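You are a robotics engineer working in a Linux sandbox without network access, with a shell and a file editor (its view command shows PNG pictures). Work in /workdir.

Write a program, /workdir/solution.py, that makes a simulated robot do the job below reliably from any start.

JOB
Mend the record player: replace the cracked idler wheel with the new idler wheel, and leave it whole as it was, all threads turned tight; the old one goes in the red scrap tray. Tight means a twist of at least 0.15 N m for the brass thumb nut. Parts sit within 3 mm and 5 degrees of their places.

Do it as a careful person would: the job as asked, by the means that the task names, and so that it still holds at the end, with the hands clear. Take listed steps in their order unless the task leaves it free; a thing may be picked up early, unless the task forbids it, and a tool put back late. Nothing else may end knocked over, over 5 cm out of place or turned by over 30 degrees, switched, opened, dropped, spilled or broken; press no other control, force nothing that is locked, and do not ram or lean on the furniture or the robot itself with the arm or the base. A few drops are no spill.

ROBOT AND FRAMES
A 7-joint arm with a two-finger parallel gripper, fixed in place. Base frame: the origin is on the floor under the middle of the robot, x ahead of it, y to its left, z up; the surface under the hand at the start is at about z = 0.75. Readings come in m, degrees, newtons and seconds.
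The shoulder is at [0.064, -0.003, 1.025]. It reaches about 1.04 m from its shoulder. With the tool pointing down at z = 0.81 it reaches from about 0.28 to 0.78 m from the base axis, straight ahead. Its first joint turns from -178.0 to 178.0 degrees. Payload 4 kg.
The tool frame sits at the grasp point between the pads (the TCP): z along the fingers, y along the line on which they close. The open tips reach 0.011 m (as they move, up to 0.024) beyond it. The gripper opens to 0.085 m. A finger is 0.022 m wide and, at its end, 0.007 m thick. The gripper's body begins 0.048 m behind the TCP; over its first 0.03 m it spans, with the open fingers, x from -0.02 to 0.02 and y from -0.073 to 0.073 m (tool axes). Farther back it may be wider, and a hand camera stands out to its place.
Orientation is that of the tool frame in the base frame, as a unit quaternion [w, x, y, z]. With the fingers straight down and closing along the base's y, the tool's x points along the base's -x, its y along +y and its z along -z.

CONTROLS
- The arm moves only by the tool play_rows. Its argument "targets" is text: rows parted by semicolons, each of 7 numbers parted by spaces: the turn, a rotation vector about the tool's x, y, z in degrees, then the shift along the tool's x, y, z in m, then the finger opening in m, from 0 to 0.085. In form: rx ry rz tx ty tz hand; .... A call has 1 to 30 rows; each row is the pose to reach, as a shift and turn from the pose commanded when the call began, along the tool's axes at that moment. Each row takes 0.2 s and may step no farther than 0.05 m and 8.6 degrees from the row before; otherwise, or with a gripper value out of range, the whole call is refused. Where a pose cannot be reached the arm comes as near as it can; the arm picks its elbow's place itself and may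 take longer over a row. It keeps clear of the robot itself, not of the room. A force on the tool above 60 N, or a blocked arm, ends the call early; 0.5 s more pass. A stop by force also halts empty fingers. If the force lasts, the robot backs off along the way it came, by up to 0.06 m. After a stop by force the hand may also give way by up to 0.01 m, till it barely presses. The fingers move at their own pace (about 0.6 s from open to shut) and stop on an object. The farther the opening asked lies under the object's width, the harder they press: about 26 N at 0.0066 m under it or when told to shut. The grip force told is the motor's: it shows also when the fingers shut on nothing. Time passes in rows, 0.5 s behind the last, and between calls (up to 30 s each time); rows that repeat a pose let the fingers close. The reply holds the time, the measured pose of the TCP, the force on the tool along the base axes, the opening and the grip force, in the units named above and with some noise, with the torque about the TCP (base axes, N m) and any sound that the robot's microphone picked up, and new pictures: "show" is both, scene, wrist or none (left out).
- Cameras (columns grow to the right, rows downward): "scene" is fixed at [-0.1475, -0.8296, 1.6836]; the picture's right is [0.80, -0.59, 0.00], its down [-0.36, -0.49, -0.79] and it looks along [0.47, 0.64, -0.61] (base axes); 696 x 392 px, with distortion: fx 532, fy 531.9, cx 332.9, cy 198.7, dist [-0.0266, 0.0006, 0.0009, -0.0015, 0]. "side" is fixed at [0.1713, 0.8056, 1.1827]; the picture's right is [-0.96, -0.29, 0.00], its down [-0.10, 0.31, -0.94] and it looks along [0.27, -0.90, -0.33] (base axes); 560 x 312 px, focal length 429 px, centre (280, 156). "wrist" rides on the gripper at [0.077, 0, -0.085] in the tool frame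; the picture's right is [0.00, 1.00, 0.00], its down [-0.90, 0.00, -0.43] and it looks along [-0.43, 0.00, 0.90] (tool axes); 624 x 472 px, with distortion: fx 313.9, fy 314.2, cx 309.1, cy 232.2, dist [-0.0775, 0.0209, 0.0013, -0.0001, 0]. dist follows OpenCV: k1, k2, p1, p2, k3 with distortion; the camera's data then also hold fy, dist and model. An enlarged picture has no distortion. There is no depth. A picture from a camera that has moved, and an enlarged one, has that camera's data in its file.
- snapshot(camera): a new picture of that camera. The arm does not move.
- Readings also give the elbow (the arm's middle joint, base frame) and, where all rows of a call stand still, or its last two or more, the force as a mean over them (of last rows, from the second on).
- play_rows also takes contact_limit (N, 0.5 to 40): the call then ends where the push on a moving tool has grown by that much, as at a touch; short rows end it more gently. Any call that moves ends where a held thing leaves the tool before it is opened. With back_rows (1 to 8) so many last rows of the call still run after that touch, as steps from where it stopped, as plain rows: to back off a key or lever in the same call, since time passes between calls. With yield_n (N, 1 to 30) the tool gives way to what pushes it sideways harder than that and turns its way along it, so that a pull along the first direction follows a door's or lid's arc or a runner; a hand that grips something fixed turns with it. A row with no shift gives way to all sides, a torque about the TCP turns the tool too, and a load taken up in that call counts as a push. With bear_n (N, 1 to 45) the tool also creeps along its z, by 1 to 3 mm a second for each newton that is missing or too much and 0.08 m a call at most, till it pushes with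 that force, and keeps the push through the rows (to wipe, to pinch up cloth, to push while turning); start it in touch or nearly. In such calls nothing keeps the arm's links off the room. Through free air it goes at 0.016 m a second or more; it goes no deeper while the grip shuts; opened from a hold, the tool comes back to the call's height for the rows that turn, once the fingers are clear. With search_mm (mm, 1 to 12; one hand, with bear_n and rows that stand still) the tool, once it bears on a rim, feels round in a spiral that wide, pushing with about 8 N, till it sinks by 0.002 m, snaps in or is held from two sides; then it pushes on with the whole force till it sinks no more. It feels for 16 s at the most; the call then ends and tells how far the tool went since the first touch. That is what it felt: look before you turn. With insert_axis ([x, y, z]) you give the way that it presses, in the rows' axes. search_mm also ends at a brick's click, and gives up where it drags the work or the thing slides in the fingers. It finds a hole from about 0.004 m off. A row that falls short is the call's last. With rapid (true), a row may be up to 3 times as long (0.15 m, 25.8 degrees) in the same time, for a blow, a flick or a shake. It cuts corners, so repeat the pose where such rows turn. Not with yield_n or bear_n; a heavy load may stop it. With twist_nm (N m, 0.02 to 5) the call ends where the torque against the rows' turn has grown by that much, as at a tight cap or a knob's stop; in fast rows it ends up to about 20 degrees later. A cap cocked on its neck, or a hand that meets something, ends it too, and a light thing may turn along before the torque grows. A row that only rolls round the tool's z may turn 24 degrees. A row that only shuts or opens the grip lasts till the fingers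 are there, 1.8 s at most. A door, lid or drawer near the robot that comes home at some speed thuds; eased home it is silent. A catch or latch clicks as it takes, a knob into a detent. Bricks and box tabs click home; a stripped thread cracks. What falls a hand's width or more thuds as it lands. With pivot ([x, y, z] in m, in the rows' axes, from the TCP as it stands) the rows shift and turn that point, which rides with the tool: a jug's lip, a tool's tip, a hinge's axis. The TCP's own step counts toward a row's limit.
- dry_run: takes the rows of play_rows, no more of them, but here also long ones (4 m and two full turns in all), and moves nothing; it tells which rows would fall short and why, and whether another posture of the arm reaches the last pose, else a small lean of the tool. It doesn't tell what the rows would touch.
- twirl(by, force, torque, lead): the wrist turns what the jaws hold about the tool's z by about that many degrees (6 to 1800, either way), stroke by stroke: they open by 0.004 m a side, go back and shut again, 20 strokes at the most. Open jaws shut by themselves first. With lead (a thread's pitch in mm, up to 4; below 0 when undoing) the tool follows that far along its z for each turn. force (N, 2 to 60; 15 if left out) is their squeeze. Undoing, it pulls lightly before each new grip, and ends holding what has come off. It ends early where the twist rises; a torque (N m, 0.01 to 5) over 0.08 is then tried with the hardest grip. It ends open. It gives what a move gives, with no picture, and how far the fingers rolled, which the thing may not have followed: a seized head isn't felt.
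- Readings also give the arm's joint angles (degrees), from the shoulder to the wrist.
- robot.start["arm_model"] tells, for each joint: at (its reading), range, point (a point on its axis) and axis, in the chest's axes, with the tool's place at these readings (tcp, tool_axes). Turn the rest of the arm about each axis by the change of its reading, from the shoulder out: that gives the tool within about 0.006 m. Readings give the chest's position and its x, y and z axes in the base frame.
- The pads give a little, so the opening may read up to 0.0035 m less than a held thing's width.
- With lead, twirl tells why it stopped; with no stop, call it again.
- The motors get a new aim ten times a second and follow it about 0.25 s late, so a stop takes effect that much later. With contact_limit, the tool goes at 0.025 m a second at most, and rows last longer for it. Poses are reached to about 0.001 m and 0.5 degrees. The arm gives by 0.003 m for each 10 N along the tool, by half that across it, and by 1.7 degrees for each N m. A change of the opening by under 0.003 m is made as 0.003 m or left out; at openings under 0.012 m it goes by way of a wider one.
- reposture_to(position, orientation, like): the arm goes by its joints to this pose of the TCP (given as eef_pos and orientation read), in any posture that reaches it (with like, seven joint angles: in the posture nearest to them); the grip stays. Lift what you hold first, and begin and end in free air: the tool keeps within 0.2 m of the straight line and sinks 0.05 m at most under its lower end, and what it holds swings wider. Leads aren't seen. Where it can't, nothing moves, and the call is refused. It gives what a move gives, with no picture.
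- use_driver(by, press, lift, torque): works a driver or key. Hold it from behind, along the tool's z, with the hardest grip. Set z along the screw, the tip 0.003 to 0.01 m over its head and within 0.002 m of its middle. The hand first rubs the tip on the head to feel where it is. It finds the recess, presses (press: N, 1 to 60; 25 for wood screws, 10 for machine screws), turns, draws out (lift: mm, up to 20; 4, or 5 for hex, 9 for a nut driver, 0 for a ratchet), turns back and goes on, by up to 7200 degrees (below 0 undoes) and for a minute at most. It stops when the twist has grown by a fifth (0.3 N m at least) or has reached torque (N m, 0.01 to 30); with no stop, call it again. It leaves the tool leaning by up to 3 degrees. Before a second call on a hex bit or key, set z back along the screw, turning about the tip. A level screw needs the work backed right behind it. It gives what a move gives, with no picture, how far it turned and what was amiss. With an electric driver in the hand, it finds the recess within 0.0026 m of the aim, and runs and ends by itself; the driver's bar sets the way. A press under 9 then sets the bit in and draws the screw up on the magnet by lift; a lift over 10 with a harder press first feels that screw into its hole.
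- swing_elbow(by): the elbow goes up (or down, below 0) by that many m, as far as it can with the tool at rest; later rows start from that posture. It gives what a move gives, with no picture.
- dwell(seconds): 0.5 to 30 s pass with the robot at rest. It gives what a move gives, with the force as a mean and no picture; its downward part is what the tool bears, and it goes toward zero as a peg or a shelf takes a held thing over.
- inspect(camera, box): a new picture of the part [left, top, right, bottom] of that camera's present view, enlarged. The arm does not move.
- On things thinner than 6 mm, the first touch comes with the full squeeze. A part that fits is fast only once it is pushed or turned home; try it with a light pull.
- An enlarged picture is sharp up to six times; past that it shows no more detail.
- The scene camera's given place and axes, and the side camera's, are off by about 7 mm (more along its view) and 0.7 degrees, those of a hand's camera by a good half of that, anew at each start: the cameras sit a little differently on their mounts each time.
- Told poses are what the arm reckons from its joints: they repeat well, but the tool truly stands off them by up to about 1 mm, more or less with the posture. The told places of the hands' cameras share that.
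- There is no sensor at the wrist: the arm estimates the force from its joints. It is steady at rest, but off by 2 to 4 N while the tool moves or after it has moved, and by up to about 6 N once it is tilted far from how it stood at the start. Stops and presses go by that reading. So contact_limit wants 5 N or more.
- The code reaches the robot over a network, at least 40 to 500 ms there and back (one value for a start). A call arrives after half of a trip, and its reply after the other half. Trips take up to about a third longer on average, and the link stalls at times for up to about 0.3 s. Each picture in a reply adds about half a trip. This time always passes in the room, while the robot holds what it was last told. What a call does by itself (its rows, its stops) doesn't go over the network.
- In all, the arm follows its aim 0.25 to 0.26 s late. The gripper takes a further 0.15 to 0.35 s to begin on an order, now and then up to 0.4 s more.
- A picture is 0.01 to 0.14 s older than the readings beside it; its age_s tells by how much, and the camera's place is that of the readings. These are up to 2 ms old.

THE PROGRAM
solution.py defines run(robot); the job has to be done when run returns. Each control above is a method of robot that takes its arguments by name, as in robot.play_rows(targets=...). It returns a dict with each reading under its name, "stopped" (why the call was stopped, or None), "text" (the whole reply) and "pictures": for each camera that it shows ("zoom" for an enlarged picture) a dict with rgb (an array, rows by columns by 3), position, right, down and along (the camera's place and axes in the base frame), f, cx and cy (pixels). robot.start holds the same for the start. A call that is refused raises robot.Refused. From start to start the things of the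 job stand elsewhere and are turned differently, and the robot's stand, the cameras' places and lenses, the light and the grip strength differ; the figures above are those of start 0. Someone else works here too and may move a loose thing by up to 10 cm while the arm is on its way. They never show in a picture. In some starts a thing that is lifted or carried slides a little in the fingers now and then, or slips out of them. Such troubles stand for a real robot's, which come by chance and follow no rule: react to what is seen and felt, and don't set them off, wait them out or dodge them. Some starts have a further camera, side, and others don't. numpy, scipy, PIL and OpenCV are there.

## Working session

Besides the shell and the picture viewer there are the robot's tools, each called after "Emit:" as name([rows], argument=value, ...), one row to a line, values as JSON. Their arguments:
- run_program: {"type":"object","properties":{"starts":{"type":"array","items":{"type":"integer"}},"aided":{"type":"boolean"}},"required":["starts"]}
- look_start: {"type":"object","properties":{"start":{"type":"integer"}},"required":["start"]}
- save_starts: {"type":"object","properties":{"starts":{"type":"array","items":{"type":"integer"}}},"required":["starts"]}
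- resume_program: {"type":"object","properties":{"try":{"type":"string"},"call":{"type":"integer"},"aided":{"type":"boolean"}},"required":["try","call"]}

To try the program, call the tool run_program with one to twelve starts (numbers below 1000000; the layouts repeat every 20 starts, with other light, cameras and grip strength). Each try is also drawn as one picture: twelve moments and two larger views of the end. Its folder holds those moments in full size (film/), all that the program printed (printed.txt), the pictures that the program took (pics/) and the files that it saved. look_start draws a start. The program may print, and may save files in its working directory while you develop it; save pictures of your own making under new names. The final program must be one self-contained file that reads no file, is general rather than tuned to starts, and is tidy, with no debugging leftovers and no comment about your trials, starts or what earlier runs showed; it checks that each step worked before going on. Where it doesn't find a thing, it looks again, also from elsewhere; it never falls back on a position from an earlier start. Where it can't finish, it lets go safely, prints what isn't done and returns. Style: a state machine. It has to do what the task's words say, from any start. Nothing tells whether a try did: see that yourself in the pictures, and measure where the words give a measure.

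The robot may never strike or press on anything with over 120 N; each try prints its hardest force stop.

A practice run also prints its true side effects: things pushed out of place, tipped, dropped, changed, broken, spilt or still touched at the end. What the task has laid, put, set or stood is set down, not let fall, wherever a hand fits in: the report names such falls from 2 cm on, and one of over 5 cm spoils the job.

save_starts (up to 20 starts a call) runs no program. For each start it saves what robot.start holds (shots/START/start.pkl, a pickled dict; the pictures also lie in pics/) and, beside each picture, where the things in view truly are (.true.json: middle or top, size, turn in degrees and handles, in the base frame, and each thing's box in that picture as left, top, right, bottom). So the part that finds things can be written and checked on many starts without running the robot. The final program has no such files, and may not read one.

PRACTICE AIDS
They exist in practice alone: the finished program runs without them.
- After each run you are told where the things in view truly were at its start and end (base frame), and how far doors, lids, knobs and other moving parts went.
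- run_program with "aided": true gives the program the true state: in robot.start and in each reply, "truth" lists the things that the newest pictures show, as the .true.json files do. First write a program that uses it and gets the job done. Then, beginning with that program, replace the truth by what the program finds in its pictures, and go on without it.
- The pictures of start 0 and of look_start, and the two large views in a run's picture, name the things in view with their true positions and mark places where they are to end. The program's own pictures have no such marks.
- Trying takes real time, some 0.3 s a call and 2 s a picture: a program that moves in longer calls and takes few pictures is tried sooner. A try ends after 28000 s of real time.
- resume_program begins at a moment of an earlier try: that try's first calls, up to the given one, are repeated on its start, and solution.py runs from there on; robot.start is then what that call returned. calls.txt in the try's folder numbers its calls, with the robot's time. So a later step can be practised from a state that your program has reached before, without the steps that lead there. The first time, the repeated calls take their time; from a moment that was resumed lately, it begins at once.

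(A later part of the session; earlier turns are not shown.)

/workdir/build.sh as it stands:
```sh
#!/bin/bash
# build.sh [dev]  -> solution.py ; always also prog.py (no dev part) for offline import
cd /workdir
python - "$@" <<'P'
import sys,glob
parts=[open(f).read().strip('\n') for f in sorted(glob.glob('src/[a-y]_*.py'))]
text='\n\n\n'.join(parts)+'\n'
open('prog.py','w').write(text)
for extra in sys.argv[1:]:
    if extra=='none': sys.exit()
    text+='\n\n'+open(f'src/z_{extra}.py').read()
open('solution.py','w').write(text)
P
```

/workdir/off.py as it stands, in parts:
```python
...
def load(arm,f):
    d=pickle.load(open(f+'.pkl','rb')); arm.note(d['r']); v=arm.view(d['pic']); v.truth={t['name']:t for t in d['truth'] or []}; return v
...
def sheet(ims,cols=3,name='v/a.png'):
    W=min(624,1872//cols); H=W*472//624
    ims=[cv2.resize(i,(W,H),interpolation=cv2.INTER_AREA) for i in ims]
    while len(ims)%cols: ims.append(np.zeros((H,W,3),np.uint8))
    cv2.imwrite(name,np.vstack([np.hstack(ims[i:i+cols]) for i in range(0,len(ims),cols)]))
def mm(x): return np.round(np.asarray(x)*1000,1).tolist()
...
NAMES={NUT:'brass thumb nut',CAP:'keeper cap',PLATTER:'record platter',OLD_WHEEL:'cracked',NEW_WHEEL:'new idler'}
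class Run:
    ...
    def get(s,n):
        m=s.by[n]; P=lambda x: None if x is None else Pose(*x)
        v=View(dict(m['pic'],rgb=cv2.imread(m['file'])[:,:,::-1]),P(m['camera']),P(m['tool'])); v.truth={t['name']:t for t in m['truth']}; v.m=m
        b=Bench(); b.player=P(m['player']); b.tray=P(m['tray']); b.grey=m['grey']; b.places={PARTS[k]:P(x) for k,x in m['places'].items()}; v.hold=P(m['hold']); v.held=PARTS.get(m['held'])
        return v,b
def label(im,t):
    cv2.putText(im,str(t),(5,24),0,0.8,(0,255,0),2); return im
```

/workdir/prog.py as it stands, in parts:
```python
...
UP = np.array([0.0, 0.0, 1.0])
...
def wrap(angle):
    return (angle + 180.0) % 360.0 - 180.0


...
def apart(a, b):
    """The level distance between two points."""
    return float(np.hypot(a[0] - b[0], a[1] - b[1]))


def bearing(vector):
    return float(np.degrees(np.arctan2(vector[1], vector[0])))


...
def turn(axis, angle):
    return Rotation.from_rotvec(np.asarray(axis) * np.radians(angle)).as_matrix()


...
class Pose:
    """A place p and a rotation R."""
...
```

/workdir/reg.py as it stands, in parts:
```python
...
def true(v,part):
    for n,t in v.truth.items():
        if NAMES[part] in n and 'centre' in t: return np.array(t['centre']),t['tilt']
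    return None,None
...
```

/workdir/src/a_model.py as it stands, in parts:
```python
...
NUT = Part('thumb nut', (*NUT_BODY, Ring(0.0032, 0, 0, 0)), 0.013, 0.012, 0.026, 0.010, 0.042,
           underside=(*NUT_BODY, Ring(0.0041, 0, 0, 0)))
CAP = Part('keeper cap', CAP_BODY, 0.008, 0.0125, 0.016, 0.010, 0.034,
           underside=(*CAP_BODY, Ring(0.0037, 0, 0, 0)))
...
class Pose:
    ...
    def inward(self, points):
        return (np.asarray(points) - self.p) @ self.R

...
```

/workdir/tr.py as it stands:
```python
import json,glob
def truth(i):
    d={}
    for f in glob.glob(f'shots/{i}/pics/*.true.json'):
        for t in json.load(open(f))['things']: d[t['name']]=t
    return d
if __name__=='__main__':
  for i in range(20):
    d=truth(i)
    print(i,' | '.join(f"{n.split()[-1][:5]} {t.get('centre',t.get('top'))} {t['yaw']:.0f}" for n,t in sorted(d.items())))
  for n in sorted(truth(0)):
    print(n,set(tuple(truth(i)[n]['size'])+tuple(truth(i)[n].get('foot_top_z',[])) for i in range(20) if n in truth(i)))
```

```bash
cd /workdir; cat src/f_job.py src/z_dev.py src/z_drop.py src/z_res.py src/z_exp.py; cat off.py ed.py
```

```text
# ---------------------------------------------------------------------------------------------
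# The state machine
# ---------------------------------------------------------------------------------------------

class State(Enum):
    FIND_PLAYER = 'find the record player'
    CALIBRATE = 'calibrate the hand camera'
    SURVEY = 'find the new wheel, the scrap tray and room for the platter'
    REMOVE_NUT = 'take off the thumb nut'
    REMOVE_PLATTER = 'take off the platter'
    REMOVE_CAP = 'take off the keeper cap'
    SCRAP_OLD_WHEEL = 'put the cracked wheel in the scrap tray'
    FIT_NEW_WHEEL = 'fit the new wheel'
    FIT_CAP = 'press the keeper cap on'
    FIT_PLATTER = 'put the platter back'
    FIT_NUT = 'put the thumb nut on the spindle'
    TIGHTEN_NUT = 'turn the thumb nut tight'
    DONE = 'done'


# After a setback a state is tried again, but for these, which go back.
FALLBACKS = {State.CALIBRATE: State.FIND_PLAYER, State.TIGHTEN_NUT: State.FIT_NUT}
MAX_SETBACKS = 6


class Repair:
    """Each state is a method that checks its own result and returns the next state."""

    def __init__(self, robot):
        self.robot = robot
        self.arm, self.bench = Arm(robot), Bench()
        self.worker = Worker(self.arm, self.bench)

    def run(self):
        state, setbacks = State.FIND_PLAYER, Counter()
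        while state is not State.DONE and setbacks[state] < MAX_SETBACKS:
            try:
                state = getattr(self, state.name.lower())()
            except (Setback, self.robot.Refused) as setback:
                print(f'Could not {state.value}: {setback}')
                setbacks[state] += 1
                self.attempt(self.recover, setbacks[state] % 2 == 0)
                if setbacks[state] < MAX_SETBACKS:
                    state = FALLBACKS.get(state, state)
        self.attempt(self.empty_the_hand)
        self.attempt(self.arm.rise_to, ROUGH_TABLE + LOOKOUT_HEIGHT)
        left = list(State)[list(State).index(state):-1]
        print('Not done: ' + '; '.join(s.value for s in left) if left else 'The record player is mended.')

    def attempt(self, action, *arguments):
        try:
            action(*arguments)
        except (Setback, self.robot.Refused) as setback:
            print(f'While recovering: {setback}')

    def recover(self, regrip):
        """Draws the hand up; a part that is still held may be set aside to be gripped anew."""
        arm = self.arm
        if not arm.held and arm.opening < 0.03:
            arm.set_opening(0.03)
        arm.rise_to(arm.pose.p[2] + 0.03)
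        if arm.held and regrip:
            self.worker.set_aside(arm.held)

    def empty_the_hand(self):
        """Sets a held part aside or, failing that, down on whatever is under it."""
        if self.arm.held:
            self.attempt(self.worker.set_aside, self.arm.held)
        if self.arm.held:
            self.arm.feel((self.bench.table - self.arm.pose.p[2]) * UP)
            self.worker.let_go()

    def find_player(self):
        arm, bench = self.arm, self.bench
        rings = [ring._replace(top=ring.top + SEATS[PLATTER][2], bottom=ring.bottom + SEATS[PLATTER][2])
                 for ring in PLATTER.rings]
        deck, height = (ROUGH_TABLE + DECK_HEIGHT) * UP, ROUGH_TABLE + 0.37
        arm.opening = FULL_OPENING
        arm.rise_to(height)
        points = [0.5 * level_ray(angle) for angle in (20, 60, -20, 100, -60)]
        for camera in [name for name in ('side', 'scene') if name in self.robot.start['pictures']]:
            picture = self.robot.snapshot(camera=camera)['pictures'][camera]
            player = find_player(View(picture, told_camera(picture)), rings, deck, 0.8)
            if player:
                points.insert(0, player.p)
        for point in points:
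            arm.reposture(arm.within_reach(arm.facing((*point[:2], height), 0)))
            view = arm.look()
            bench.player = find_player(view, rings, (*point[:2], deck[2]), 0.3)
            if bench.player:
                bench.grey = table_grey(view, bench.player)
                return State.CALIBRATE
        raise Setback('no camera shows it')

    def calibrate(self):
        """Pictures of the platter from several sides fix the camera's mount, a touch its height."""
        arm, bench = self.arm, self.bench
        spindle = bench.on_player(SPINDLE, SPINDLE_TOP).p
        across = level_ray(arm.azimuth(spindle) + 90)
        views = []
        for side, height, roll in ((0, 0.20, 0), (0.04, 0.08, 75), (-0.04, 0.08, -75), (0, 0.05, 0)):
            arm.move(arm.facing(spindle + side * across + height * UP, roll))
            views.append(arm.look())
        mount, platter, error = calibrate(views, arm.mount, bench.seat(PLATTER))
        if error > 0.0004:
            raise Setback('the pictures of the platter disagree')
        spindle = platter.p + (SPINDLE_TOP - SEATS[PLATTER][2]) * UP
        arm.set_opening(0.0)
        arm.move(arm.facing(spindle + (tip_reach(0.0) + 0.015) * UP, 0))
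        if not arm.feel(-0.03 * UP):
            raise Setback('the spindle was not felt')
        correction = arm.pose.p[2] - tip_reach(0.0) - spindle[2]
        arm.shift(0.02 * UP)
        arm.mount = mount.shifted(-correction * UP)
        origin = spindle + (correction - SPINDLE_TOP) * UP
        views[0].camera = views[0].tool @ arm.mount
        bench.player = player_frame(views[0], origin).pose
        bench.places = {part: bench.seat(part) for part in (OLD_WHEEL, CAP, PLATTER, NUT)}
        return State.SURVEY

    def survey(self):
        arm, bench = self.arm, self.bench
        step = 0.004
        grid = level_grid(bench.on_player(BODY_MIDDLE, -DECK_HEIGHT).p, 0.55, step)
        out = np.linalg.norm((grid - arm.shoulder)[..., :2], axis=2)
        bare = np.zeros(out.shape, bool)
        for point in self.worker.lookouts():
            view = arm.look()
            bench.tray = bench.tray or find_tray(view, point, 0.3)
            if NEW_WHEEL not in bench.places:
                self.worker.pick_out(view, NEW_WHEEL, point, 0.25)
            bare |= bare_table(view, grid, bench.grey)
            room = step * cv2.distanceTransform(bare.astype(np.uint8), cv2.DIST_L2, 5)
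            spots = grid[(room > PLATTER.radius + 0.02) & (out > 0.3) & (out < 0.66)]
            if len(spots) and bench.tray and NEW_WHEEL in bench.places:
                nearest = min(spots, key=lambda spot: apart(spot, bench.player.p))
                bench.platter_rest = Pose(nearest + PLATTER.height * UP)
                return State.REMOVE_NUT
        raise Setback('not all of them show')

    def remove_nut(self):
        self.worker.set_aside(NUT)
        return State.REMOVE_PLATTER

    def remove_platter(self):
        self.worker.set_aside(PLATTER)
        return State.REMOVE_CAP

    def remove_cap(self):
        self.worker.set_aside(CAP)
        return State.SCRAP_OLD_WHEEL

    def scrap_old_wheel(self):
        bench, worker = self.bench, self.worker

        def watch_tray():
            if not tray_is_at(self.arm.look(), bench.tray):
                worker.search_tray(bench.tray.p)
                raise Setback('the tray did not show where it had been')

        if not self.arm.held and OLD_WHEEL not in bench.places:
            worker.search(OLD_WHEEL)
        if not bench.in_tray(OLD_WHEEL):
            worker.take(OLD_WHEEL)
            worker.set_down(lambda: bench.tray.shifted(OLD_WHEEL.height * UP), watch_tray)
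        worker.search_tray(bench.tray.p)
        if not bench.in_tray(OLD_WHEEL):
            raise Setback('it does not lie in the tray')
        return State.FIT_NEW_WHEEL

    def fit_new_wheel(self):
        self.worker.slide_on(NEW_WHEEL)
        self.worker.leave_seated()
        return State.FIT_CAP

    def fit_cap(self):
        self.worker.slide_on(CAP, short=0.002)
        for push in CAP_PUSHES:
            self.arm.press(push)
            if any(sound in self.arm.sounds for sound in ('snap', 'click')):
                self.worker.leave_seated()
                return State.FIT_PLATTER
        raise Setback('it has not snapped home')

    def fit_platter(self):
        self.worker.slide_on(PLATTER)
        self.worker.leave_seated()
        return State.FIT_NUT

    def fit_nut(self):
        self.worker.slide_on(NUT, short=THREAD_LENGTH)
        self.worker.let_go()
        return State.TIGHTEN_NUT

    def tighten_nut(self):
        bench, worker = self.bench, self.worker
        for _ in range(MAX_TWIRLS):
            worker.straddle(NUT)
            if bench.height_on_pin(NUT) is None:
                raise Setback('it is not on the spindle')
            if 'torque' in worker.turn_nut(1, force=15, torque=TIGHTENING_TWIST):
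                worker.hover_over(NUT)
                if bench.is_seated(NUT):
                    return State.DONE
                break
        raise Setback('it has not come down on the platter')


def run(robot):
    Repair(robot).run()
# ---- development wrapper (not part of the final program) ----
import pickle, sys, time, traceback
_run = run
_NAMES = {NUT: 'brass thumb nut', CAP: 'keeper cap', PLATTER: 'record platter', OLD_WHEEL: 'cracked', NEW_WHEEL: 'new idler'}
_D = dict(n=0, t=0.0, views=[], truth=[], job=None, log=None)
def _mm(x): return '[' + ' '.join('%.1f' % (1000 * a) for a in x) + ']'
def _log(*a):
    print('%3d %6.1f' % (_D['n'], _D['t']), *a, file=_D['log']); _D['log'].flush()
def _true(part):
    for t in _D['truth']:
        if _NAMES[part] in t['name'] and 'centre' in t: return np.array(t['centre']) + part.height / 2 * UP, t['tilt']
    return None, None
def _stack():
    f, out = sys._getframe(2), []
    while f and f.f_code.co_name != 'run':
        if not f.f_code.co_name.startswith(('_', '<')): out.append(f.f_code.co_name)
        f = f.f_back
    return '.'.join(out[::-1])
class _Proxy:
    def __init__(s, robot): s.r, s.start, s.Refused = robot, robot.start, robot.Refused
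    def __getattr__(s, name):
        def _call(**kw):
            try: r = getattr(s.r, name)(**kw)
            except s.Refused as e:
                _log('REFUSED', name, e, kw); raise
            _D['n'] += 1; _D['t'] = r.get('t', _D['t'])
            if r.get('pictures'): _D['truth'] = r.get('truth') or []
            if 'eef_pos' in r:
                extra = [l for l in r['text'].split('\n') if l.split(':')[0] not in ('t', 'eef_pos', 'orientation', 'ft_force', 'wrist_torque', 'finger_gap', 'grip_force', 'joint angles', 'elbow', 'chest position', 'chest axes', 'mean force') and not l.startswith(('joints allow', 'stopped'))]
                opts = {k: v for k, v in kw.items() if k not in ('targets', 'position', 'orientation', 'like', 'insert_axis')}
                _log(_stack(), kw.get('targets', '').count(';') + 1, opts or '', _mm(r['eef_pos']), 'F', r['ft_force'], 'g', r['finger_gap'], r['grip_force'], 'q', [round(a) for a in r['joint angles']], r['stopped'] or '', extra or '')
            return r
        return _call
def _patch(cls, name):
    def deco(fn):
        old = getattr(cls, name)
        def _new(self, *a, **k): return fn(old, self, *a, **k)
        setattr(cls, name, _new)
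    return deco
@_patch(Arm, 'view')
def _view(old, self, picture):
    v = old(self, picture); j = _D['job']; b = j.bench; P = lambda p: None if p is None else (p.p, p.R)
    _D['views'].append(dict(n=_D['n'], tag=_stack(), pic={k: x for k, x in picture.items() if k != 'rgb'}, camera=P(v.camera), tool=P(v.tool), truth=_D['truth'],
                            player=P(b.player), tray=P(b.tray), grey=b.grey, places={k.name: P(x) for k, x in b.places.items()}, held=self.held and self.held.name, hold=P(j.worker.hold), mount=P(self.mount), rest=P(b.platter_rest)))
    return v
@_patch(Bench, 'measure')
def _measure(old, self, view, part, guess):
    m = old(self, view, part, guess); _D['last'] = getattr(_D.get('last'), 'copy', list)() + [round(float(m.support), 2)]; return m
@_patch(Worker, 'look_at')
def _look_at(old, self, part):
    before = self.bench.places[part].p; _D['last'] = []; ok = old(self, part); t, tilt = _true(part); p = self.bench.places.get(part)
    _log('  LOOK', part.name, ok, _D['last'], *(('moved', _mm(p.p - before), 'tilt %.1f' % p.tilt, 'pin', self.bench.height_on_pin(part) and round(1000 * self.bench.height_on_pin(part), 1)) if ok else ()), *(('| err', _mm((p.p if ok else before) - t), 'tilt', tilt) if t is not None else ()))
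    return ok
@_patch(Worker, 'pick_out')
def _pick_out(old, self, view, part, point, reach):
    ok = old(self, view, part, point, reach); t, tilt = _true(part); p = self.bench.places.get(part)
    _log('  PICK', part.name, ok, p and _mm(p.p), p and round(p.tilt), *(('| true', _mm(t), tilt) if t is not None else ()))
    return ok
@_patch(Worker, 'check_hold')
def _check_hold(old, self):
    before = self.held_pose(); part = self.arm.held
    try: old(self)
    finally:
        p = self.held_pose(); t, tilt = _true(part); R = self.arm.pose.R
        _log('  HOLD', part.name, 'slid(tool)', _mm((p.p - before.p) @ R), 'tilt %.1f' % p.tilt, *(('| err(tool)', _mm((p.p - t) @ R), 'tilt', tilt) if t is not None else ()))
@_patch(Worker, 'track_player')
def _track(old, self):
    before = self.bench.player
    try: old(self)
    finally:
        p = self.bench.player; v = _D['views'][-1]
        _log('  TRACK', _mm(p.p - before.p), 'yaw %.2f' % bearing(p.R[:, 0]), 'support', round(_D['fit'].support, 2))
_fit = fit_rings
def fit_rings(*a, **k):
    _D['fit'] = m = _fit(*a, **k); return m
for _s in list(State)[:-1]:
    def _state(old, self, _s=_s):
        _log('STATE', _s.name)
        try: nxt = old(self)
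        except Exception as e:
            _log('SETBACK', e); print('[call %d t %.0f]' % (_D['n'], _D['t']), end=' '); raise
        b = self.bench
        if _s is State.CALIBRATE: _log('  player', _mm(b.player.p), bearing(b.player.R[:, 0]), 'mount', _mm((self.arm.told_mount.inverse() @ self.arm.mount).p))
        if _s is State.SURVEY: _log('  tray', _mm(b.tray.p), bearing(b.tray.R[:, 0]), 'rest', _mm(b.player.inward(b.platter_rest.p)))
        return nxt
    _patch(Repair, _s.name.lower())(_state)
def run(robot):
    _D['log'] = open('log.txt', 'w'); t0 = time.time()
    pickle.dump(dict(robot.start, pictures={'wrist': {k: v for k, v in robot.start['pictures']['wrist'].items() if k != 'rgb'}}), open('start.pkl', 'wb'))
    _D['job'] = job = Repair(_Proxy(robot))
    try:
        job.run()
        if '_after' in globals(): _after(job)
    except Exception: print(traceback.format_exc()[-900:])
    finally:
        pickle.dump(_D['views'], open('views.pkl', 'wb')); print('calls', _D['n'], 'sim %.0f real %.0f' % (_D['t'], time.time() - t0))
# ---- drop test (development only): lets parts go in mid carry to exercise the recovery ----
import random
MAX_SETBACKS = 14
_DROP = dict(left=None, rng=None)
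_DROPS = {'REMOVE_NUT': 3, 'REMOVE_CAP': 3, 'FIT_CAP': 3, 'FIT_NUT': 3, 'REMOVE_PLATTER': 0, 'FIT_PLATTER': 0, 'SCRAP_OLD_WHEEL': 1, 'FIT_NEW_WHEEL': 1}
_DATA = True
@_patch(Arm, 'follow')
def _follow(old, self, route):
    st = _stack(); state = st.split('.')[0].upper(); part = self.held
    if _DROP['rng'] is None: _DROP['rng'] = random.Random(int(1e4 * abs(self.pose.p).sum()) + int(self.lens.focal[0] * 100)); _DROP['left'] = dict(_DROPS)
    rng = _DROP['rng']
    if not (part and st.endswith('bring_over.travel') and _DROP['left'].get(state) and (len(route) > 3 or state in _DROP)): return old(self, route)
    _DROP['left'][state] -= 1
    j = _D['job']; b = j.bench
    first = _DROP.setdefault(state, route)
    if first is not route:
        j.worker.travel(first[0]); route = first
    k = rng.randrange(1, len(route))
    old(self, route[:k]); start = self.pose.p
    self.held = None; self.opening = part.width + 0.006
    rest = route[k:k + 2]; self.play([Pose(start + s * (rest[-1].p - start), self.pose.R) for s in (0.1, 0.2, 0.5, 1.0)] if apart(start, rest[-1].p) < 0.04 else [self.pose] * 3)
    self.shift(0.05 * UP); j.worker.look_down_on(start); self.look(); t, tilt = _true(part)
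    rel = lambda p: None if p is None else _mm(b.player.inward(p))
    _log('  DROP', part.name, 'at', rel(start), '->', rel(t), 'tilt', tilt); print('DROP', part.name[:6], rel(start), rel(t), tilt)
    if _DATA and t is not None and tilt > 15 and part.radius < 0.02:
        c = t - part.height / 2 * UP; self.opening = part.opening
        self.zoom(start * [1, 1, 0] + (b.table + 0.03) * UP, 0.13); self.zoom(c, part.radius + 0.015)
        for roll in (0, 60, -60, 120):
            j.worker.travel(self.facing(c + 0.05 * UP, roll)); self.zoom(c, part.radius + 0.012)
        self.opening = 0.085; j.worker.look_down_on(start)
        if tilt > 42: raise KeyboardInterrupt
    raise Setback(f'the {part.name} left the fingers (test)')
_run2 = run
def run(robot):
    try: _run2(robot)
    except KeyboardInterrupt: pass
_RES={'player': [[0.47548078421069845, -0.03294615109395253, 0.8196636479149833], [[0.10452846830367958, 0.9945218948389636, -6.546906715344732e-08], [-0.9945218948389655, 0.1045284683036794, -6.824612900736683e-09], [5.6154357237495324e-11, 6.582378705206545e-08, 0.9999999999999979]]], 'tray': [[0.5781467572277512, -0.3270109275315526, 0.7536636479149833], [[0.07669661727336308, -0.9970544763947572, 0.0], [0.9970544763947572, 0.07669661727336308, 0.0], [0.0, 0.0, 1.0]]], 'grey': [177.1171875, 189.05859375, 190.3125], 'places': {'cracked idler wheel': [[0.43688255194855946, -0.07229632960671079, 0.8344636451194433], [[0.10452846830367943, 0.9945218948389628, -6.546906715344729e-08], [-0.9945218948389642, 0.10452846830367936, -6.824612900736681e-09], [5.615435723749597e-11, 6.582378705206541e-08, 0.9999999999999973]]], 'keeper cap': [[0.43688255113019614, -0.07229632969201849, 0.8469636451194432], [[0.10452846830367943, 0.9945218948389628, -6.546906715344729e-08],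 [-0.9945218948389642, 0.10452846830367936, -6.824612900736681e-09], [5.615435723749597e-11, 6.582378705206541e-08, 0.9999999999999973]]], 'platter': [[0.4754807811336523, -0.03294615141470932, 0.8666636479149833], [[0.10452846830367943, 0.9945218948389628, -6.546906715344729e-08], [-0.9945218948389642, 0.10452846830367936, -6.824612900736681e-09], [5.615435723749597e-11, 6.582378705206541e-08, 0.9999999999999973]]], 'new idler wheel': [[0.5902595245947081, 0.19008615722426872, 0.7746465593080649], [[0.9999999230114183, -9.505014461769088e-06, -0.0003922840964130745], [9.24804153776346e-06, 0.9999997854021122, -0.0006550650372851504], [0.0003922902386323882, 0.0006550613589930042, 0.9999997085014498]]]}, 'held': None, 'hold': None, 'mount': [[0.07640534769190777, -0.0011656013373805333, -0.07386451974486256], [[-0.0028726029721941704, -0.9045274765308108, -0.4264056664175185], [0.9999787346520557, -0.00010178446538977546, -0.006520727229129993], [0.005854775472915403, -0.42641533021307576, 0.9045085338256549]]], 'rest': [[0.41620565017987576, 0.21530846037741455, 0.7916636479149833], [[1.0, 0.0, 0.0], [0.0, 1.0, 0.0], [0.0, 0.0, 1.0]]]}
_ST={'stopped': None, 't': 0.0, 'eef_pos': [0.4119, -0.2056, 1.1059], 'orientation': [0.0, 0.0, 1.0, -0.002], 'ft_force': [0.0, 0.0, 0.0], 'wrist_torque': [0.0, 0.0, 0.0], 'finger_gap': 0.0851, 'grip_force': 0.1, 'joint angles': [-5.1, 13.6, 33.4, 81.7, -7.2, 86.9, -141.9], 'elbow': [0.161, -0.0152, 1.4331], 'chest position': [-0.0001, -0.0001, 1.0248], 'chest axes': [[1.0, -0.0004, 0.0], [0.0004, 1.0, 0.0], [0.0, 0.0, 1.0]], 'pictures': {'wrist': {'position': [0.3367, -0.2052, 1.1907], 'right': [0.0001, 1.0, -0.005], 'down': [0.9027, 0.0021, 0.4303], 'along': [0.4303, -0.0046, -0.9027], 'f': 313.9, 'cx': 309.1, 'cy': 232.2, 'fy': 314.2,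 'dist': [-0.0775, 0.0209, 0.0013, -0.0001, 0.0], 'model': 'radial', 'age_s': 0.015}}, 'arm_model': {'at': [-5.07, 13.57, 33.44, 81.67, -7.22, 86.85, -141.85], 'range': [[-175.0, 175.0], [-126.0, 126.0], [-175.0, 175.0], [2.0, 145.0], [-175.0, 175.0], [-117.0, 117.0], [-175.0, 175.0]], 'point': [[0.06, 0.0, -0.1284], [0.0595, -0.0054, 0.0], [0.1081, -0.0161, 0.2045], [0.1612, -0.0154, 0.4082], [0.3287, -0.139, 0.3963], [0.412, -0.2043, 0.3907], [0.412, -0.2049, 0.2233]], 'axis': [[0.0, 0.0, 1.0], [0.0884, 0.9961, 0.0], [-0.2337, 0.0207, -0.9721], [0.6073, 0.7839, -0.1293], [-0.7852, 0.617, 0.0529], [0.6177, 0.7864, -0.0039], [0.0008, 0.0043, 1.0]], 'slides': [False, False, False, False, False, False, False], 'tcp': [0.4118, -0.2055, 0.0812], 'tool_axes': [[-1.0, 0.0001, 0.0008], [0.0001, 1.0, -0.0043], [-0.0008, -0.0043, -1.0]]}}

def _resume(robot):
    _D['log'] = open('log.txt', 'w'); px = _Proxy(robot); now = robot.start
    _ST['pictures']['wrist']['rgb'] = np.zeros((472, 624, 3)); px.start = _ST
    _D['job'] = job = Repair(px); job.arm.note(now); job.arm.opening = now['finger_gap']
    P = lambda x: x and Pose(x[0], np.array(x[1])); parts = {p.name: p for p in _NAMES}
    b = job.bench; b.player, b.tray, b.grey, b.platter_rest = P(_RES['player']), P(_RES['tray']), np.array(_RES['grey']), P(_RES['rest'])
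    b.places = {parts[k]: P(x) for k, x in _RES['places'].items()}; job.arm.mount = P(_RES['mount'])
    job.arm.held = parts.get(_RES['held']); job.worker.hold = P(_RES['hold'])
    if job.arm.held: job.arm.opening = 0.0
    return job
def run(robot):
    t0 = time.time(); job = _resume(robot)
    try: _after(job)
    except Exception: print(traceback.format_exc()[-900:])
    finally:
        pickle.dump(_D['views'], open('views.pkl', 'wb')); print('calls', _D['n'], 'sim %.0f real %.0f' % (_D['t'], time.time() - t0))
def _after(job):
    arm, w, b = job.arm, job.worker, job.bench
    def say(tag):
        r = arm.reply; print(tag, _mm(arm.pose.p), r['ft_force'], r.get('wrist_torque'), r['stopped'] and r['stopped'][:70], [l for l in r['text'].split('\n') if 'heard' in l])
    b.places[NUT] = b.seat(NUT).shifted(0.0054 * UP)
    w.straddle(NUT); say('straddle'); print(list(arm.reply))
    arm.set_opening(0.0); say('shut')
    for k in range(6):
        arm.shift(0.0015 * UP); say('up')
    for k in range(4):
        arm.play([arm.pose @ Pose((0, 0, 0), turn(UP, -15))]); say('turn')
from prog import *
import pickle,time
from tr import truth
class Fake:
    def __init__(s,i): s.start=pickle.load(open(f'shots/{i}/start.pkl','rb'))
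def load(arm,f):
    d=pickle.load(open(f+'.pkl','rb')); arm.note(d['r']); v=arm.view(d['pic']); v.truth={t['name']:t for t in d['truth'] or []}; return v
def draw(v,rings,pose,im=None,col=(0,255,0)):
    im=v.rgb[:,:,::-1].astype(np.uint8).copy() if im is None else im
    for r in rings:
        mid=np.array([r.x,r.y,0]); facing=RING_RAYS@(pose.inward(v.camera.p)-mid)>r.radius
        pts=mid+r.radius*RING_RAYS+np.where(facing,r.bottom,r.top)[:,None]*UP
        for u in v.project(pose.outward(pts)): cv2.circle(im,(int(u[0]*16),int(u[1]*16)),14,col,-1,cv2.LINE_AA,4)
    return im
def sheet(ims,cols=3,name='v/a.png'):
    W=min(624,1872//cols); H=W*472//624
    ims=[cv2.resize(i,(W,H),interpolation=cv2.INTER_AREA) for i in ims]
    while len(ims)%cols: ims.append(np.zeros((H,W,3),np.uint8))
    cv2.imwrite(name,np.vstack([np.hstack(ims[i:i+cols]) for i in range(0,len(ims),cols)]))
def mm(x): return np.round(np.asarray(x)*1000,1).tolist()
def setup(i):
    arm=Arm(Fake(i)); mp,mR,pp,pR,g=pickle.load(open(f'cal_{i}.pkl','rb')); arm.mount=Pose(mp,mR); b=Bench(); b.player=Pose(pp,pR); b.grey=g; return arm,b
def tp(v,name,h):
    for n,t in v.truth.items():
        if name in n and 'centre' in t: return Pose(np.array(t['centre'])+h/2*UP)
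import glob,os
PARTS={p.name:p for p in (NUT,CAP,PLATTER,OLD_WHEEL,NEW_WHEEL)}
NAMES={NUT:'brass thumb nut',CAP:'keeper cap',PLATTER:'record platter',OLD_WHEEL:'cracked',NEW_WHEEL:'new idler'}
class Run:
    def __init__(s,d):
        s.d=d='runs/'+d; s.meta=pickle.load(open(d+'/views.pkl','rb'))
        fs=sorted([f for f in glob.glob(d+'/pics/*.png') if f.endswith(('wrist.png','zoom.png')) and not os.path.basename(f).startswith('000')],key=lambda f:int(os.path.basename(f).split('_')[0]))
        assert len(fs)>=len(s.meta),(len(fs),len(s.meta)); fs=fs[len(fs)-len(s.meta):]
        for m,f in zip(s.meta,fs): m['file']=f
        s.by={m['n']:m for m in s.meta}
    def get(s,n):
        m=s.by[n]; P=lambda x: None if x is None else Pose(*x)
        v=View(dict(m['pic'],rgb=cv2.imread(m['file'])[:,:,::-1]),P(m['camera']),P(m['tool'])); v.truth={t['name']:t for t in m['truth']}; v.m=m
        b=Bench(); b.player=P(m['player']); b.tray=P(m['tray']); b.grey=m['grey']; b.places={PARTS[k]:P(x) for k,x in m['places'].items()}; v.hold=P(m['hold']); v.held=PARTS.get(m['held'])
        return v,b
def label(im,t):
    cv2.putText(im,str(t),(5,24),0,0.8,(0,255,0),2); return im
def sub(f,a,b,n=1):
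    s=open(f).read(); assert s.count(a)>=1,(f,a); open(f,'w').write(s.replace(a,b) if n==0 else s.replace(a,b,n))
def cut(f,a,b,new=''):
    "replace from the start of a up to (not including) b"
    s=open(f).read(); i=s.index(a); j=s.index(b,i+1) if b else len(s); open(f,'w').write(s[:i]+new+s[j:])
A,B,C,D,E,F=['src/%s.py'%x for x in('a_model','b_vision','c_arm','d_bench','e_worker','f_job')]
Z='src/z_dev.py'
```

```bash
cd /workdir; ./build.sh none; cat t1.py; time python t1.py; cat reg.py; nproc
```

```text
from prog import *
import pickle,time
from tr import truth
rings=[r._replace(top=r.top+0.047,bottom=r.bottom+0.047) for r in PLATTER.rings]
for i in range(20):
    s=pickle.load(open(f'shots/{i}/start.pkl','rb')); T=truth(i); c=np.array(T['brass thumb nut']['centre']); out=[]
    for cam in ('scene','side'):
        if cam not in s['pictures']: continue
        p=s['pictures'][cam]; t=time.time()
        f=find_player(View(p,told_camera(p)),rings,0.82*UP,0.8)
        out.append((cam,None if f is None else (np.round((f.p-c)[:2]*1000).tolist(),round(wrap(bearing(f.R[:,0])-T['portable record player']['yaw']))),round(time.time()-t,2)))
    print(i,out)
0 [('scene', ([3.0, 9.0], -1), 0.1), ('side', ([5.0, 2.0], 0), 0.07)]
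1 [('scene', ([-2.0, 14.0], 0), 0.08), ('side', ([-3.0, 10.0], 0), 0.07)]
2 [('scene', ([-20.0, 12.0], 0), 0.07), ('side', ([-15.0, -4.0], 0), 0.07)]
3 [('scene', ([2.0, -8.0], -1), 0.08), ('side', ([20.0, 2.0], -1), 0.07)]
4 [('scene', ([-15.0, 5.0], 0), 0.07), ('side', ([8.0, 2.0], -1), 0.07)]
5 [('scene', ([3.0, 17.0], 0), 0.08), ('side', ([-17.0, 9.0], 0), 0.07)]
6 [('scene', ([-4.0, 2.0], -1), 0.08), ('side', ([-11.0, 12.0], -1), 0.07)]
7 [('scene', ([-13.0, -20.0], 0), 0.07), ('side', ([17.0, -8.0], 0), 0.07)]
8 [('scene', ([-4.0, 9.0], 0), 0.08), ('side', ([16.0, 25.0], -2), 0.07)]
9 [('scene', ([13.0, -8.0], -1), 0.08), ('side', ([-9.0, 7.0], -1), 0.07)]
10 [('scene', ([-4.0, -15.0], -1), 0.08), ('side', ([18.0, -3.0], -1), 0.07)]
11 [('scene', ([-3.0, 1.0], 0), 0.08), ('side', ([11.0, 7.0], -1), 0.12)]
12 [('scene', ([7.0, 23.0], -1), 0.08), ('side', ([-4.0, -1.0], -1), 0.08)]
13 [('scene', ([4.0, -3.0], -1), 0.08), ('side', ([8.0, -8.0], -2), 0.07)]
14 [('scene', ([-2.0, -5.0], -1), 0.08), ('side', None, 0.26)]
15 [('scene', ([-6.0, 5.0], -1), 0.08), ('side', ([5.0, 5.0], 0), 0.08)]
16 [('scene', ([-6.0, -6.0], -1), 0.08), ('side', ([-2.0, 1.0], 0), 0.07)]
17 [('scene', ([-3.0, -6.0], -2), 0.08), ('side', ([-0.0, 12.0], -1), 0.07)]
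18 [('scene', ([2.0, 17.0], -1), 0.08), ('side', ([5.0, -2.0], 0), 0.08)]
19 [('scene', ([-0.0, -14.0], -1), 0.08), ('side', ([13.0, -1.0], -1), 0.08)]
# regression of the fits on saved views: new against old and against the truth
from off import *
import old,sys,collections,re
def runs(*pre): return [os.path.basename(d) for p in pre for d in sorted(glob.glob(f'runs/{p}_start*'))]
def conv(v):
    o=old.View.__new__(old.View); o.__dict__.update(v.__dict__); o.camera=old.Pose(v.camera.p,v.camera.R); return o
OLD={p:getattr(old,n) for n,p in (('NUT',NUT),('CAP',CAP),('PLATTER',PLATTER),('OLD_WHEEL',OLD_WHEEL),('NEW_WHEEL',NEW_WHEEL))}
def looks(d):
    out={}
    for l in open(f'runs/{d}/log.txt'):
        m=re.match(r'\s*(\d+) +\S+ +(LOOK|HOLD) (thumb nut|keeper cap|platter|cracked idler wheel|new idler wheel)',l)
        if m: out[int(m.group(1))]=(m.group(2),PARTS[m.group(3)])
    return out
def true(v,part):
    for n,t in v.truth.items():
        if NAMES[part] in n and 'centre' in t: return np.array(t['centre']),t['tilt']
    return None,None
if __name__=='__main__':
    rng=np.random.default_rng(0); S=collections.defaultdict(list)
    for d in runs('014'):
        r=Run(d)
        for n,(kind,part) in looks(d).items():
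            if n not in r.by: continue
            v,b=r.get(n); c,tilt=true(v,part)
            if c is None or tilt>5: continue
            g=Pose(c+part.height/2*UP+rng.normal(size=3)*0.0005); spread=ANY_TILT
            m=fit_rings(v,part.rings,g,spread); o=old.fit_rings(conv(v),OLD[part].rings,old.Pose(g.p),spread)
            t=c+part.height/2*UP; s=unit(t-v.camera.p)
            S[kind,part.name].append([m.support,o.support,1e3*(m.pose.p-t)@s,1e3*(o.pose.p-t)@s,m.pose.tilt,o.pose.tilt,1e3*np.linalg.norm(np.cross(m.pose.p-o.pose.p,s))])
    for k,a in sorted(S.items()):
        a=np.array(a); print(k,len(a),'support new %.2f min %.2f old %.2f min %.2f | range new %.1f±%.1f old %.1f±%.1f | tilt new %.1f max %.1f old %.1f max %.1f | across max %.1f'%(a[:,0].mean(),a[:,0].min(),a[:,1].mean(),a[:,1].min(),a[:,2].mean(),a[:,2].std(),a[:,3].mean(),a[:,3].std(),a[:,4].mean(),a[:,4].max(),a[:,5].mean(),a[:,5].max(),a[:,6].max()))
2
real	0m3.850s
user	0m6.535s
sys	0m0.589s
```

```bash
cd /workdir; cat > top.py <<'E'
from reg import *
SETS=[('016_start12',NUT),('016_start17',NUT),('016_start16',NUT),('016_start18',NUT),('016_start0',NUT),('016_start2',NUT),('016_start5',NUT),('016_start13',CAP),('016_start14',CAP),('016_start15',CAP),('016_start19',CAP)]
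def views(d):
    r=Run(d); return [r.get(m['n']) for m in r.meta[-7:]]
if __name__=='__main__':
    ims=[]
    for d,part in SETS:
        vs=views(d)
        for k in (1,2,3):
            v,b=vs[k]; ims.append(label(v.rgb[:,:,::-1].astype(np.uint8).copy(),d[9:]+' '+str(k)))
        c,tilt=true(vs[0][0],part); print(d,part.name,mm(b.player.inward(c)),tilt,[t for n,t in vs[0][0].truth.items() if NAMES[part] in n][0])
    sheet(ims,6)
E
python top.py
```

```text
016_start12 thumb nut [51.9, 16.9, 40.0] 180 {'name': 'brass thumb nut', 'centre': [0.448, 0.002, 0.859], 'size': [0.026, 0.026, 0.012], 'yaw': -8.0, 'tilt': 180, 'foot_top_z': [0.853, 0.865]}
016_start17 thumb nut [103.9, 46.2, 6.5] 180 {'name': 'brass thumb nut', 'centre': [0.432, -0.08, 0.826], 'size': [0.026, 0.026, 0.012], 'yaw': -150.0, 'tilt': 180, 'foot_top_z': [0.82, 0.832]}
016_start16 thumb nut [29.5, 14.2, 46.6] 90 {'name': 'brass thumb nut', 'centre': [0.426, 0.41, 0.866], 'size': [0.026, 0.026, 0.012], 'yaw': 62.0, 'tilt': 90, 'foot_top_z': [0.85, 0.882]}
016_start18 thumb nut [29.2, 17.0, 46.6] 90 {'name': 'brass thumb nut', 'centre': [0.429, 0.325, 0.866], 'size': [0.026, 0.026, 0.012], 'yaw': -120.0, 'tilt': 90, 'foot_top_z': [0.853, 0.879]}
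016_start0 thumb nut [89.8, 38.0, 13.4] 90 {'name': 'brass thumb nut', 'centre': [0.424, -0.062, 0.833], 'size': [0.026, 0.026, 0.012], 'yaw': -161.0, 'tilt': 90, 'foot_top_z': [0.818, 0.848]}
016_start2 thumb nut [37.5, 16.1, 46.2] 90 {'name': 'brass thumb nut', 'centre': [0.279, 0.37, 0.866], 'size': [0.026, 0.026, 0.012], 'yaw': -92.0, 'tilt': 90, 'foot_top_z': [0.85, 0.882]}
016_start5 thumb nut [36.4, 7.5, 46.4] 90 {'name': 'brass thumb nut', 'centre': [0.496, -0.058, 0.866], 'size': [0.026, 0.026, 0.012], 'yaw': 16.0, 'tilt': 90, 'foot_top_z': [0.851, 0.881]}
016_start13 keeper cap [76.6, -31.7, 8.3] 87 {'name': 'white keeper cap', 'centre': [0.385, -0.027, 0.828], 'size': [0.016, 0.016, 0.012], 'yaw': -157.0, 'tilt': 87, 'foot_top_z': [0.817, 0.839]}
016_start14 keeper cap [64.6, -35.3, 8.3] 88 {'name': 'white keeper cap', 'centre': [0.355, -0.128, 0.828], 'size': [0.016, 0.016, 0.012], 'yaw': 15.0, 'tilt': 88, 'foot_top_z': [0.817, 0.839]}
016_start15 keeper cap [49.1, -48.7, 23.3] 87 {'name': 'white keeper cap', 'centre': [0.331, 0.361, 0.843], 'size': [0.016, 0.016, 0.012], 'yaw': 42.0, 'tilt': 87, 'foot_top_z': [0.832, 0.854]}
016_start19 keeper cap [42.2, -34.7, 23.4] 87 {'name': 'white keeper cap', 'centre': [0.321, 0.381, 0.843], 'size': [0.016, 0.016, 0.012], 'yaw': -89.0, 'tilt': 87, 'foot_top_z': [0.832, 0.854]}
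```

View /workdir/v/a.png

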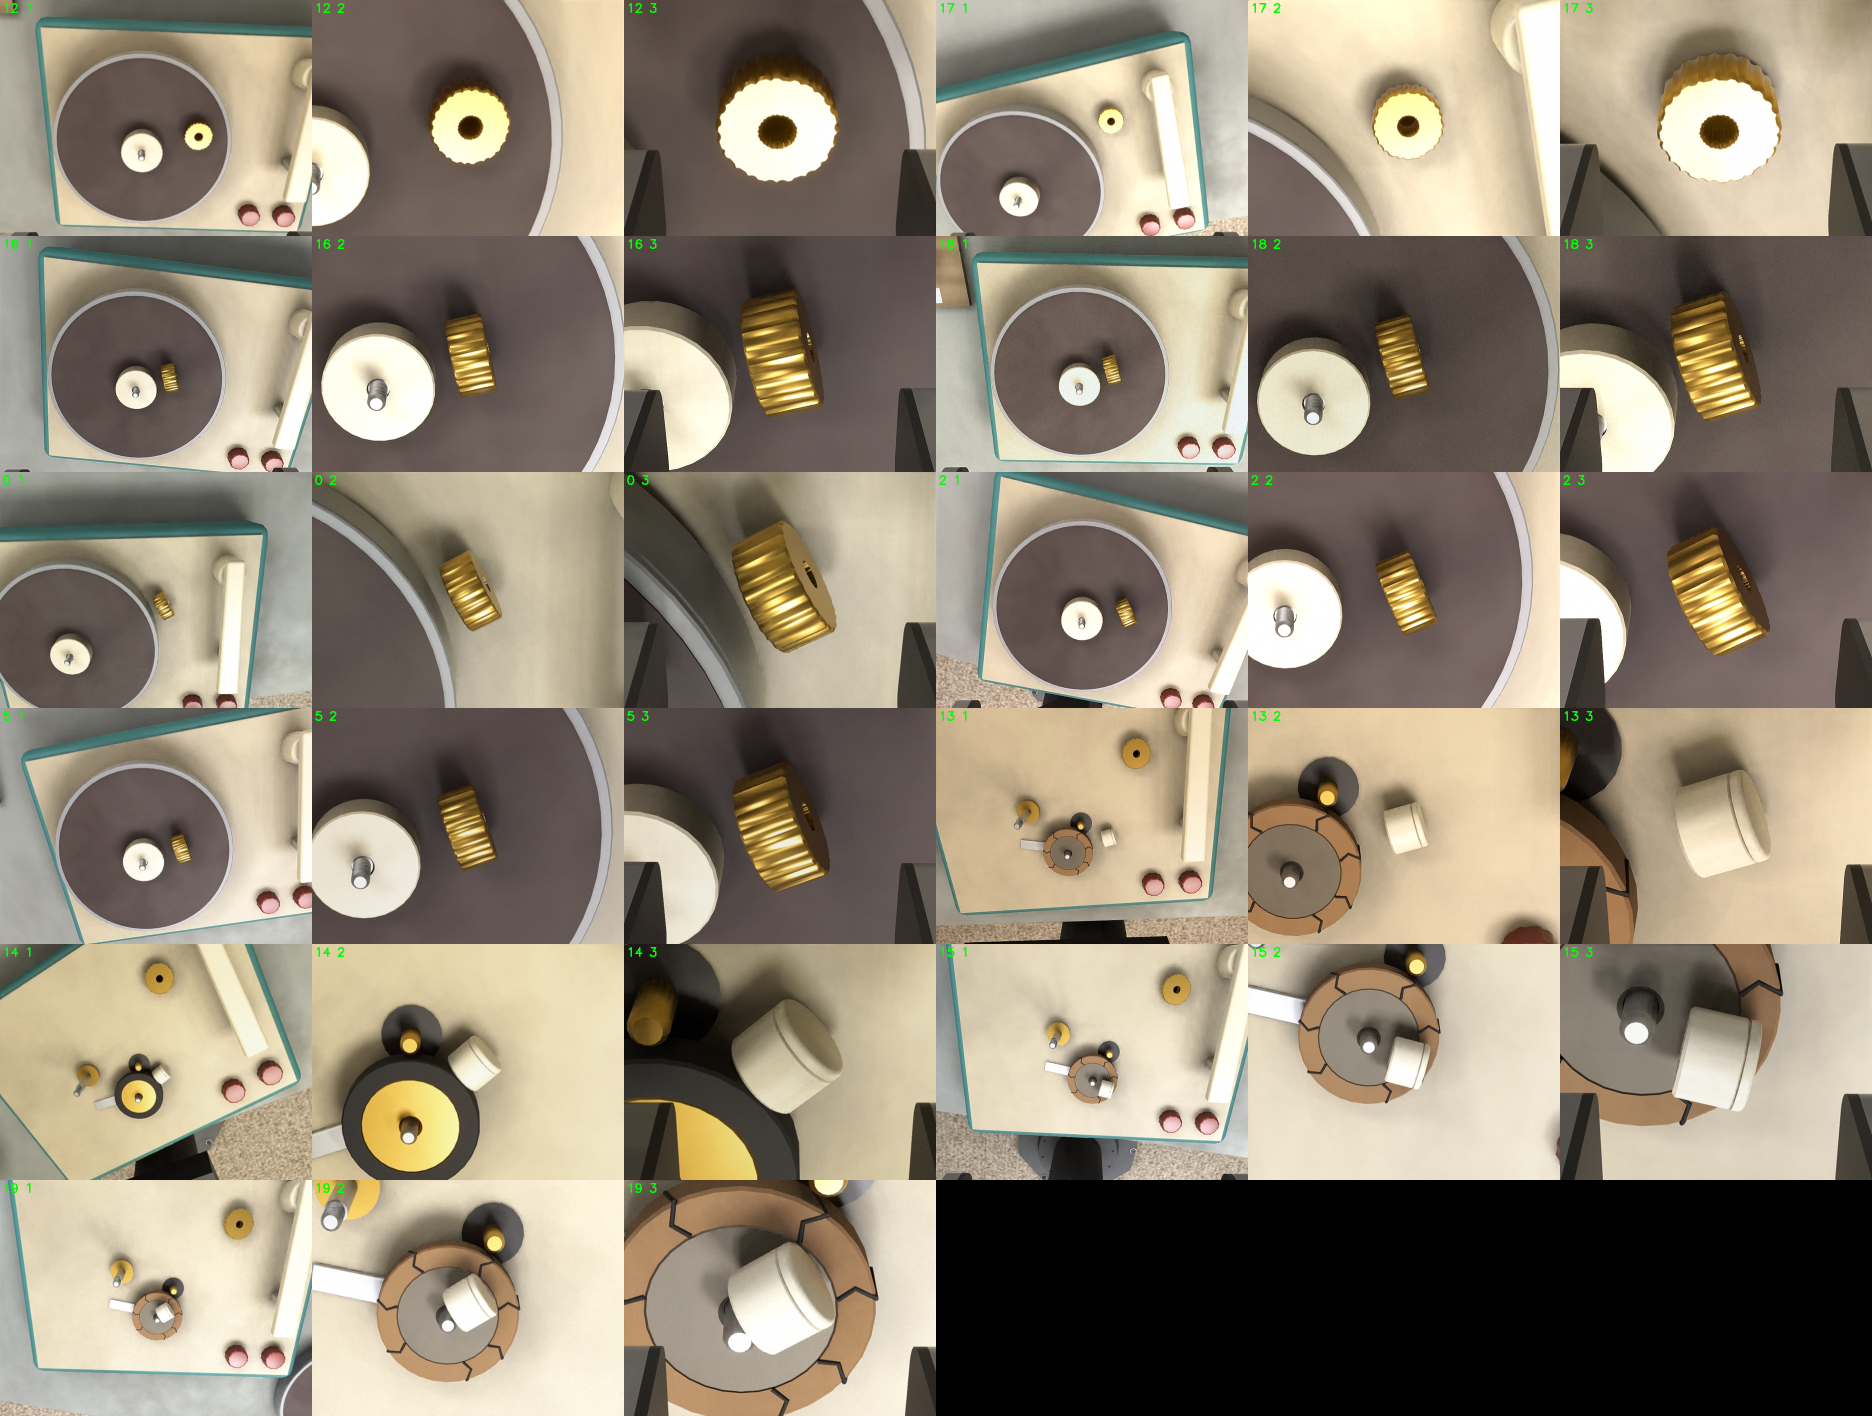

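```bash
cd /workdir; cat > lf.py <<'E'
from prog import *
import pickle
from tr import truth
for i in range(20):
    T=truth(i); c=np.array(T['brass thumb nut']['centre']); yaw=T['portable record player']['yaw']; P=Pose((c[0],c[1],0.82),turn(UP,yaw))
    s=pickle.load(open(f'shots/{i}/start.pkl','rb')); sh=np.array(s['arm_model']['point'][0])+s['chest position']
    out=[]
    for n,t in T.items():
        if 'centre' in t and t['foot_top_z'][1]>0.80 and not any(k in n for k in('player','nut','platter','cap','cracked')):
            out.append((n[:14],np.round(P.inward(t['centre'])[:2]*1000).astype(int).tolist(),[int(x*1000) for x in t['size']],round(wrap(t['yaw']-yaw)),t['tilt']))
    print(i,'az-y %d'%wrap(bearing(c-sh)-yaw-90),'r %.2f'%apart(c,sh),out)
E
python lf.py
```

```text
0 az-y 12 r 0.34 []
1 az-y -1 r 0.34 []
2 az-y 13 r 0.42 []
3 az-y 9 r 0.56 []
4 az-y -9 r 0.52 []
5 az-y -7 r 0.43 []
6 az-y 8 r 0.47 []
7 az-y 3 r 0.41 []
8 az-y 6 r 0.39 []
9 az-y -10 r 0.42 []
10 az-y -7 r 0.47 []
11 az-y -5 r 0.41 []
12 az-y 4 r 0.37 []
13 az-y 6 r 0.36 []
14 az-y -16 r 0.33 []
15 az-y 6 r 0.50 []
16 az-y 8 r 0.54 []
17 az-y 0 r 0.32 []
18 az-y 2 r 0.48 []
19 az-y 5 r 0.50 []
```

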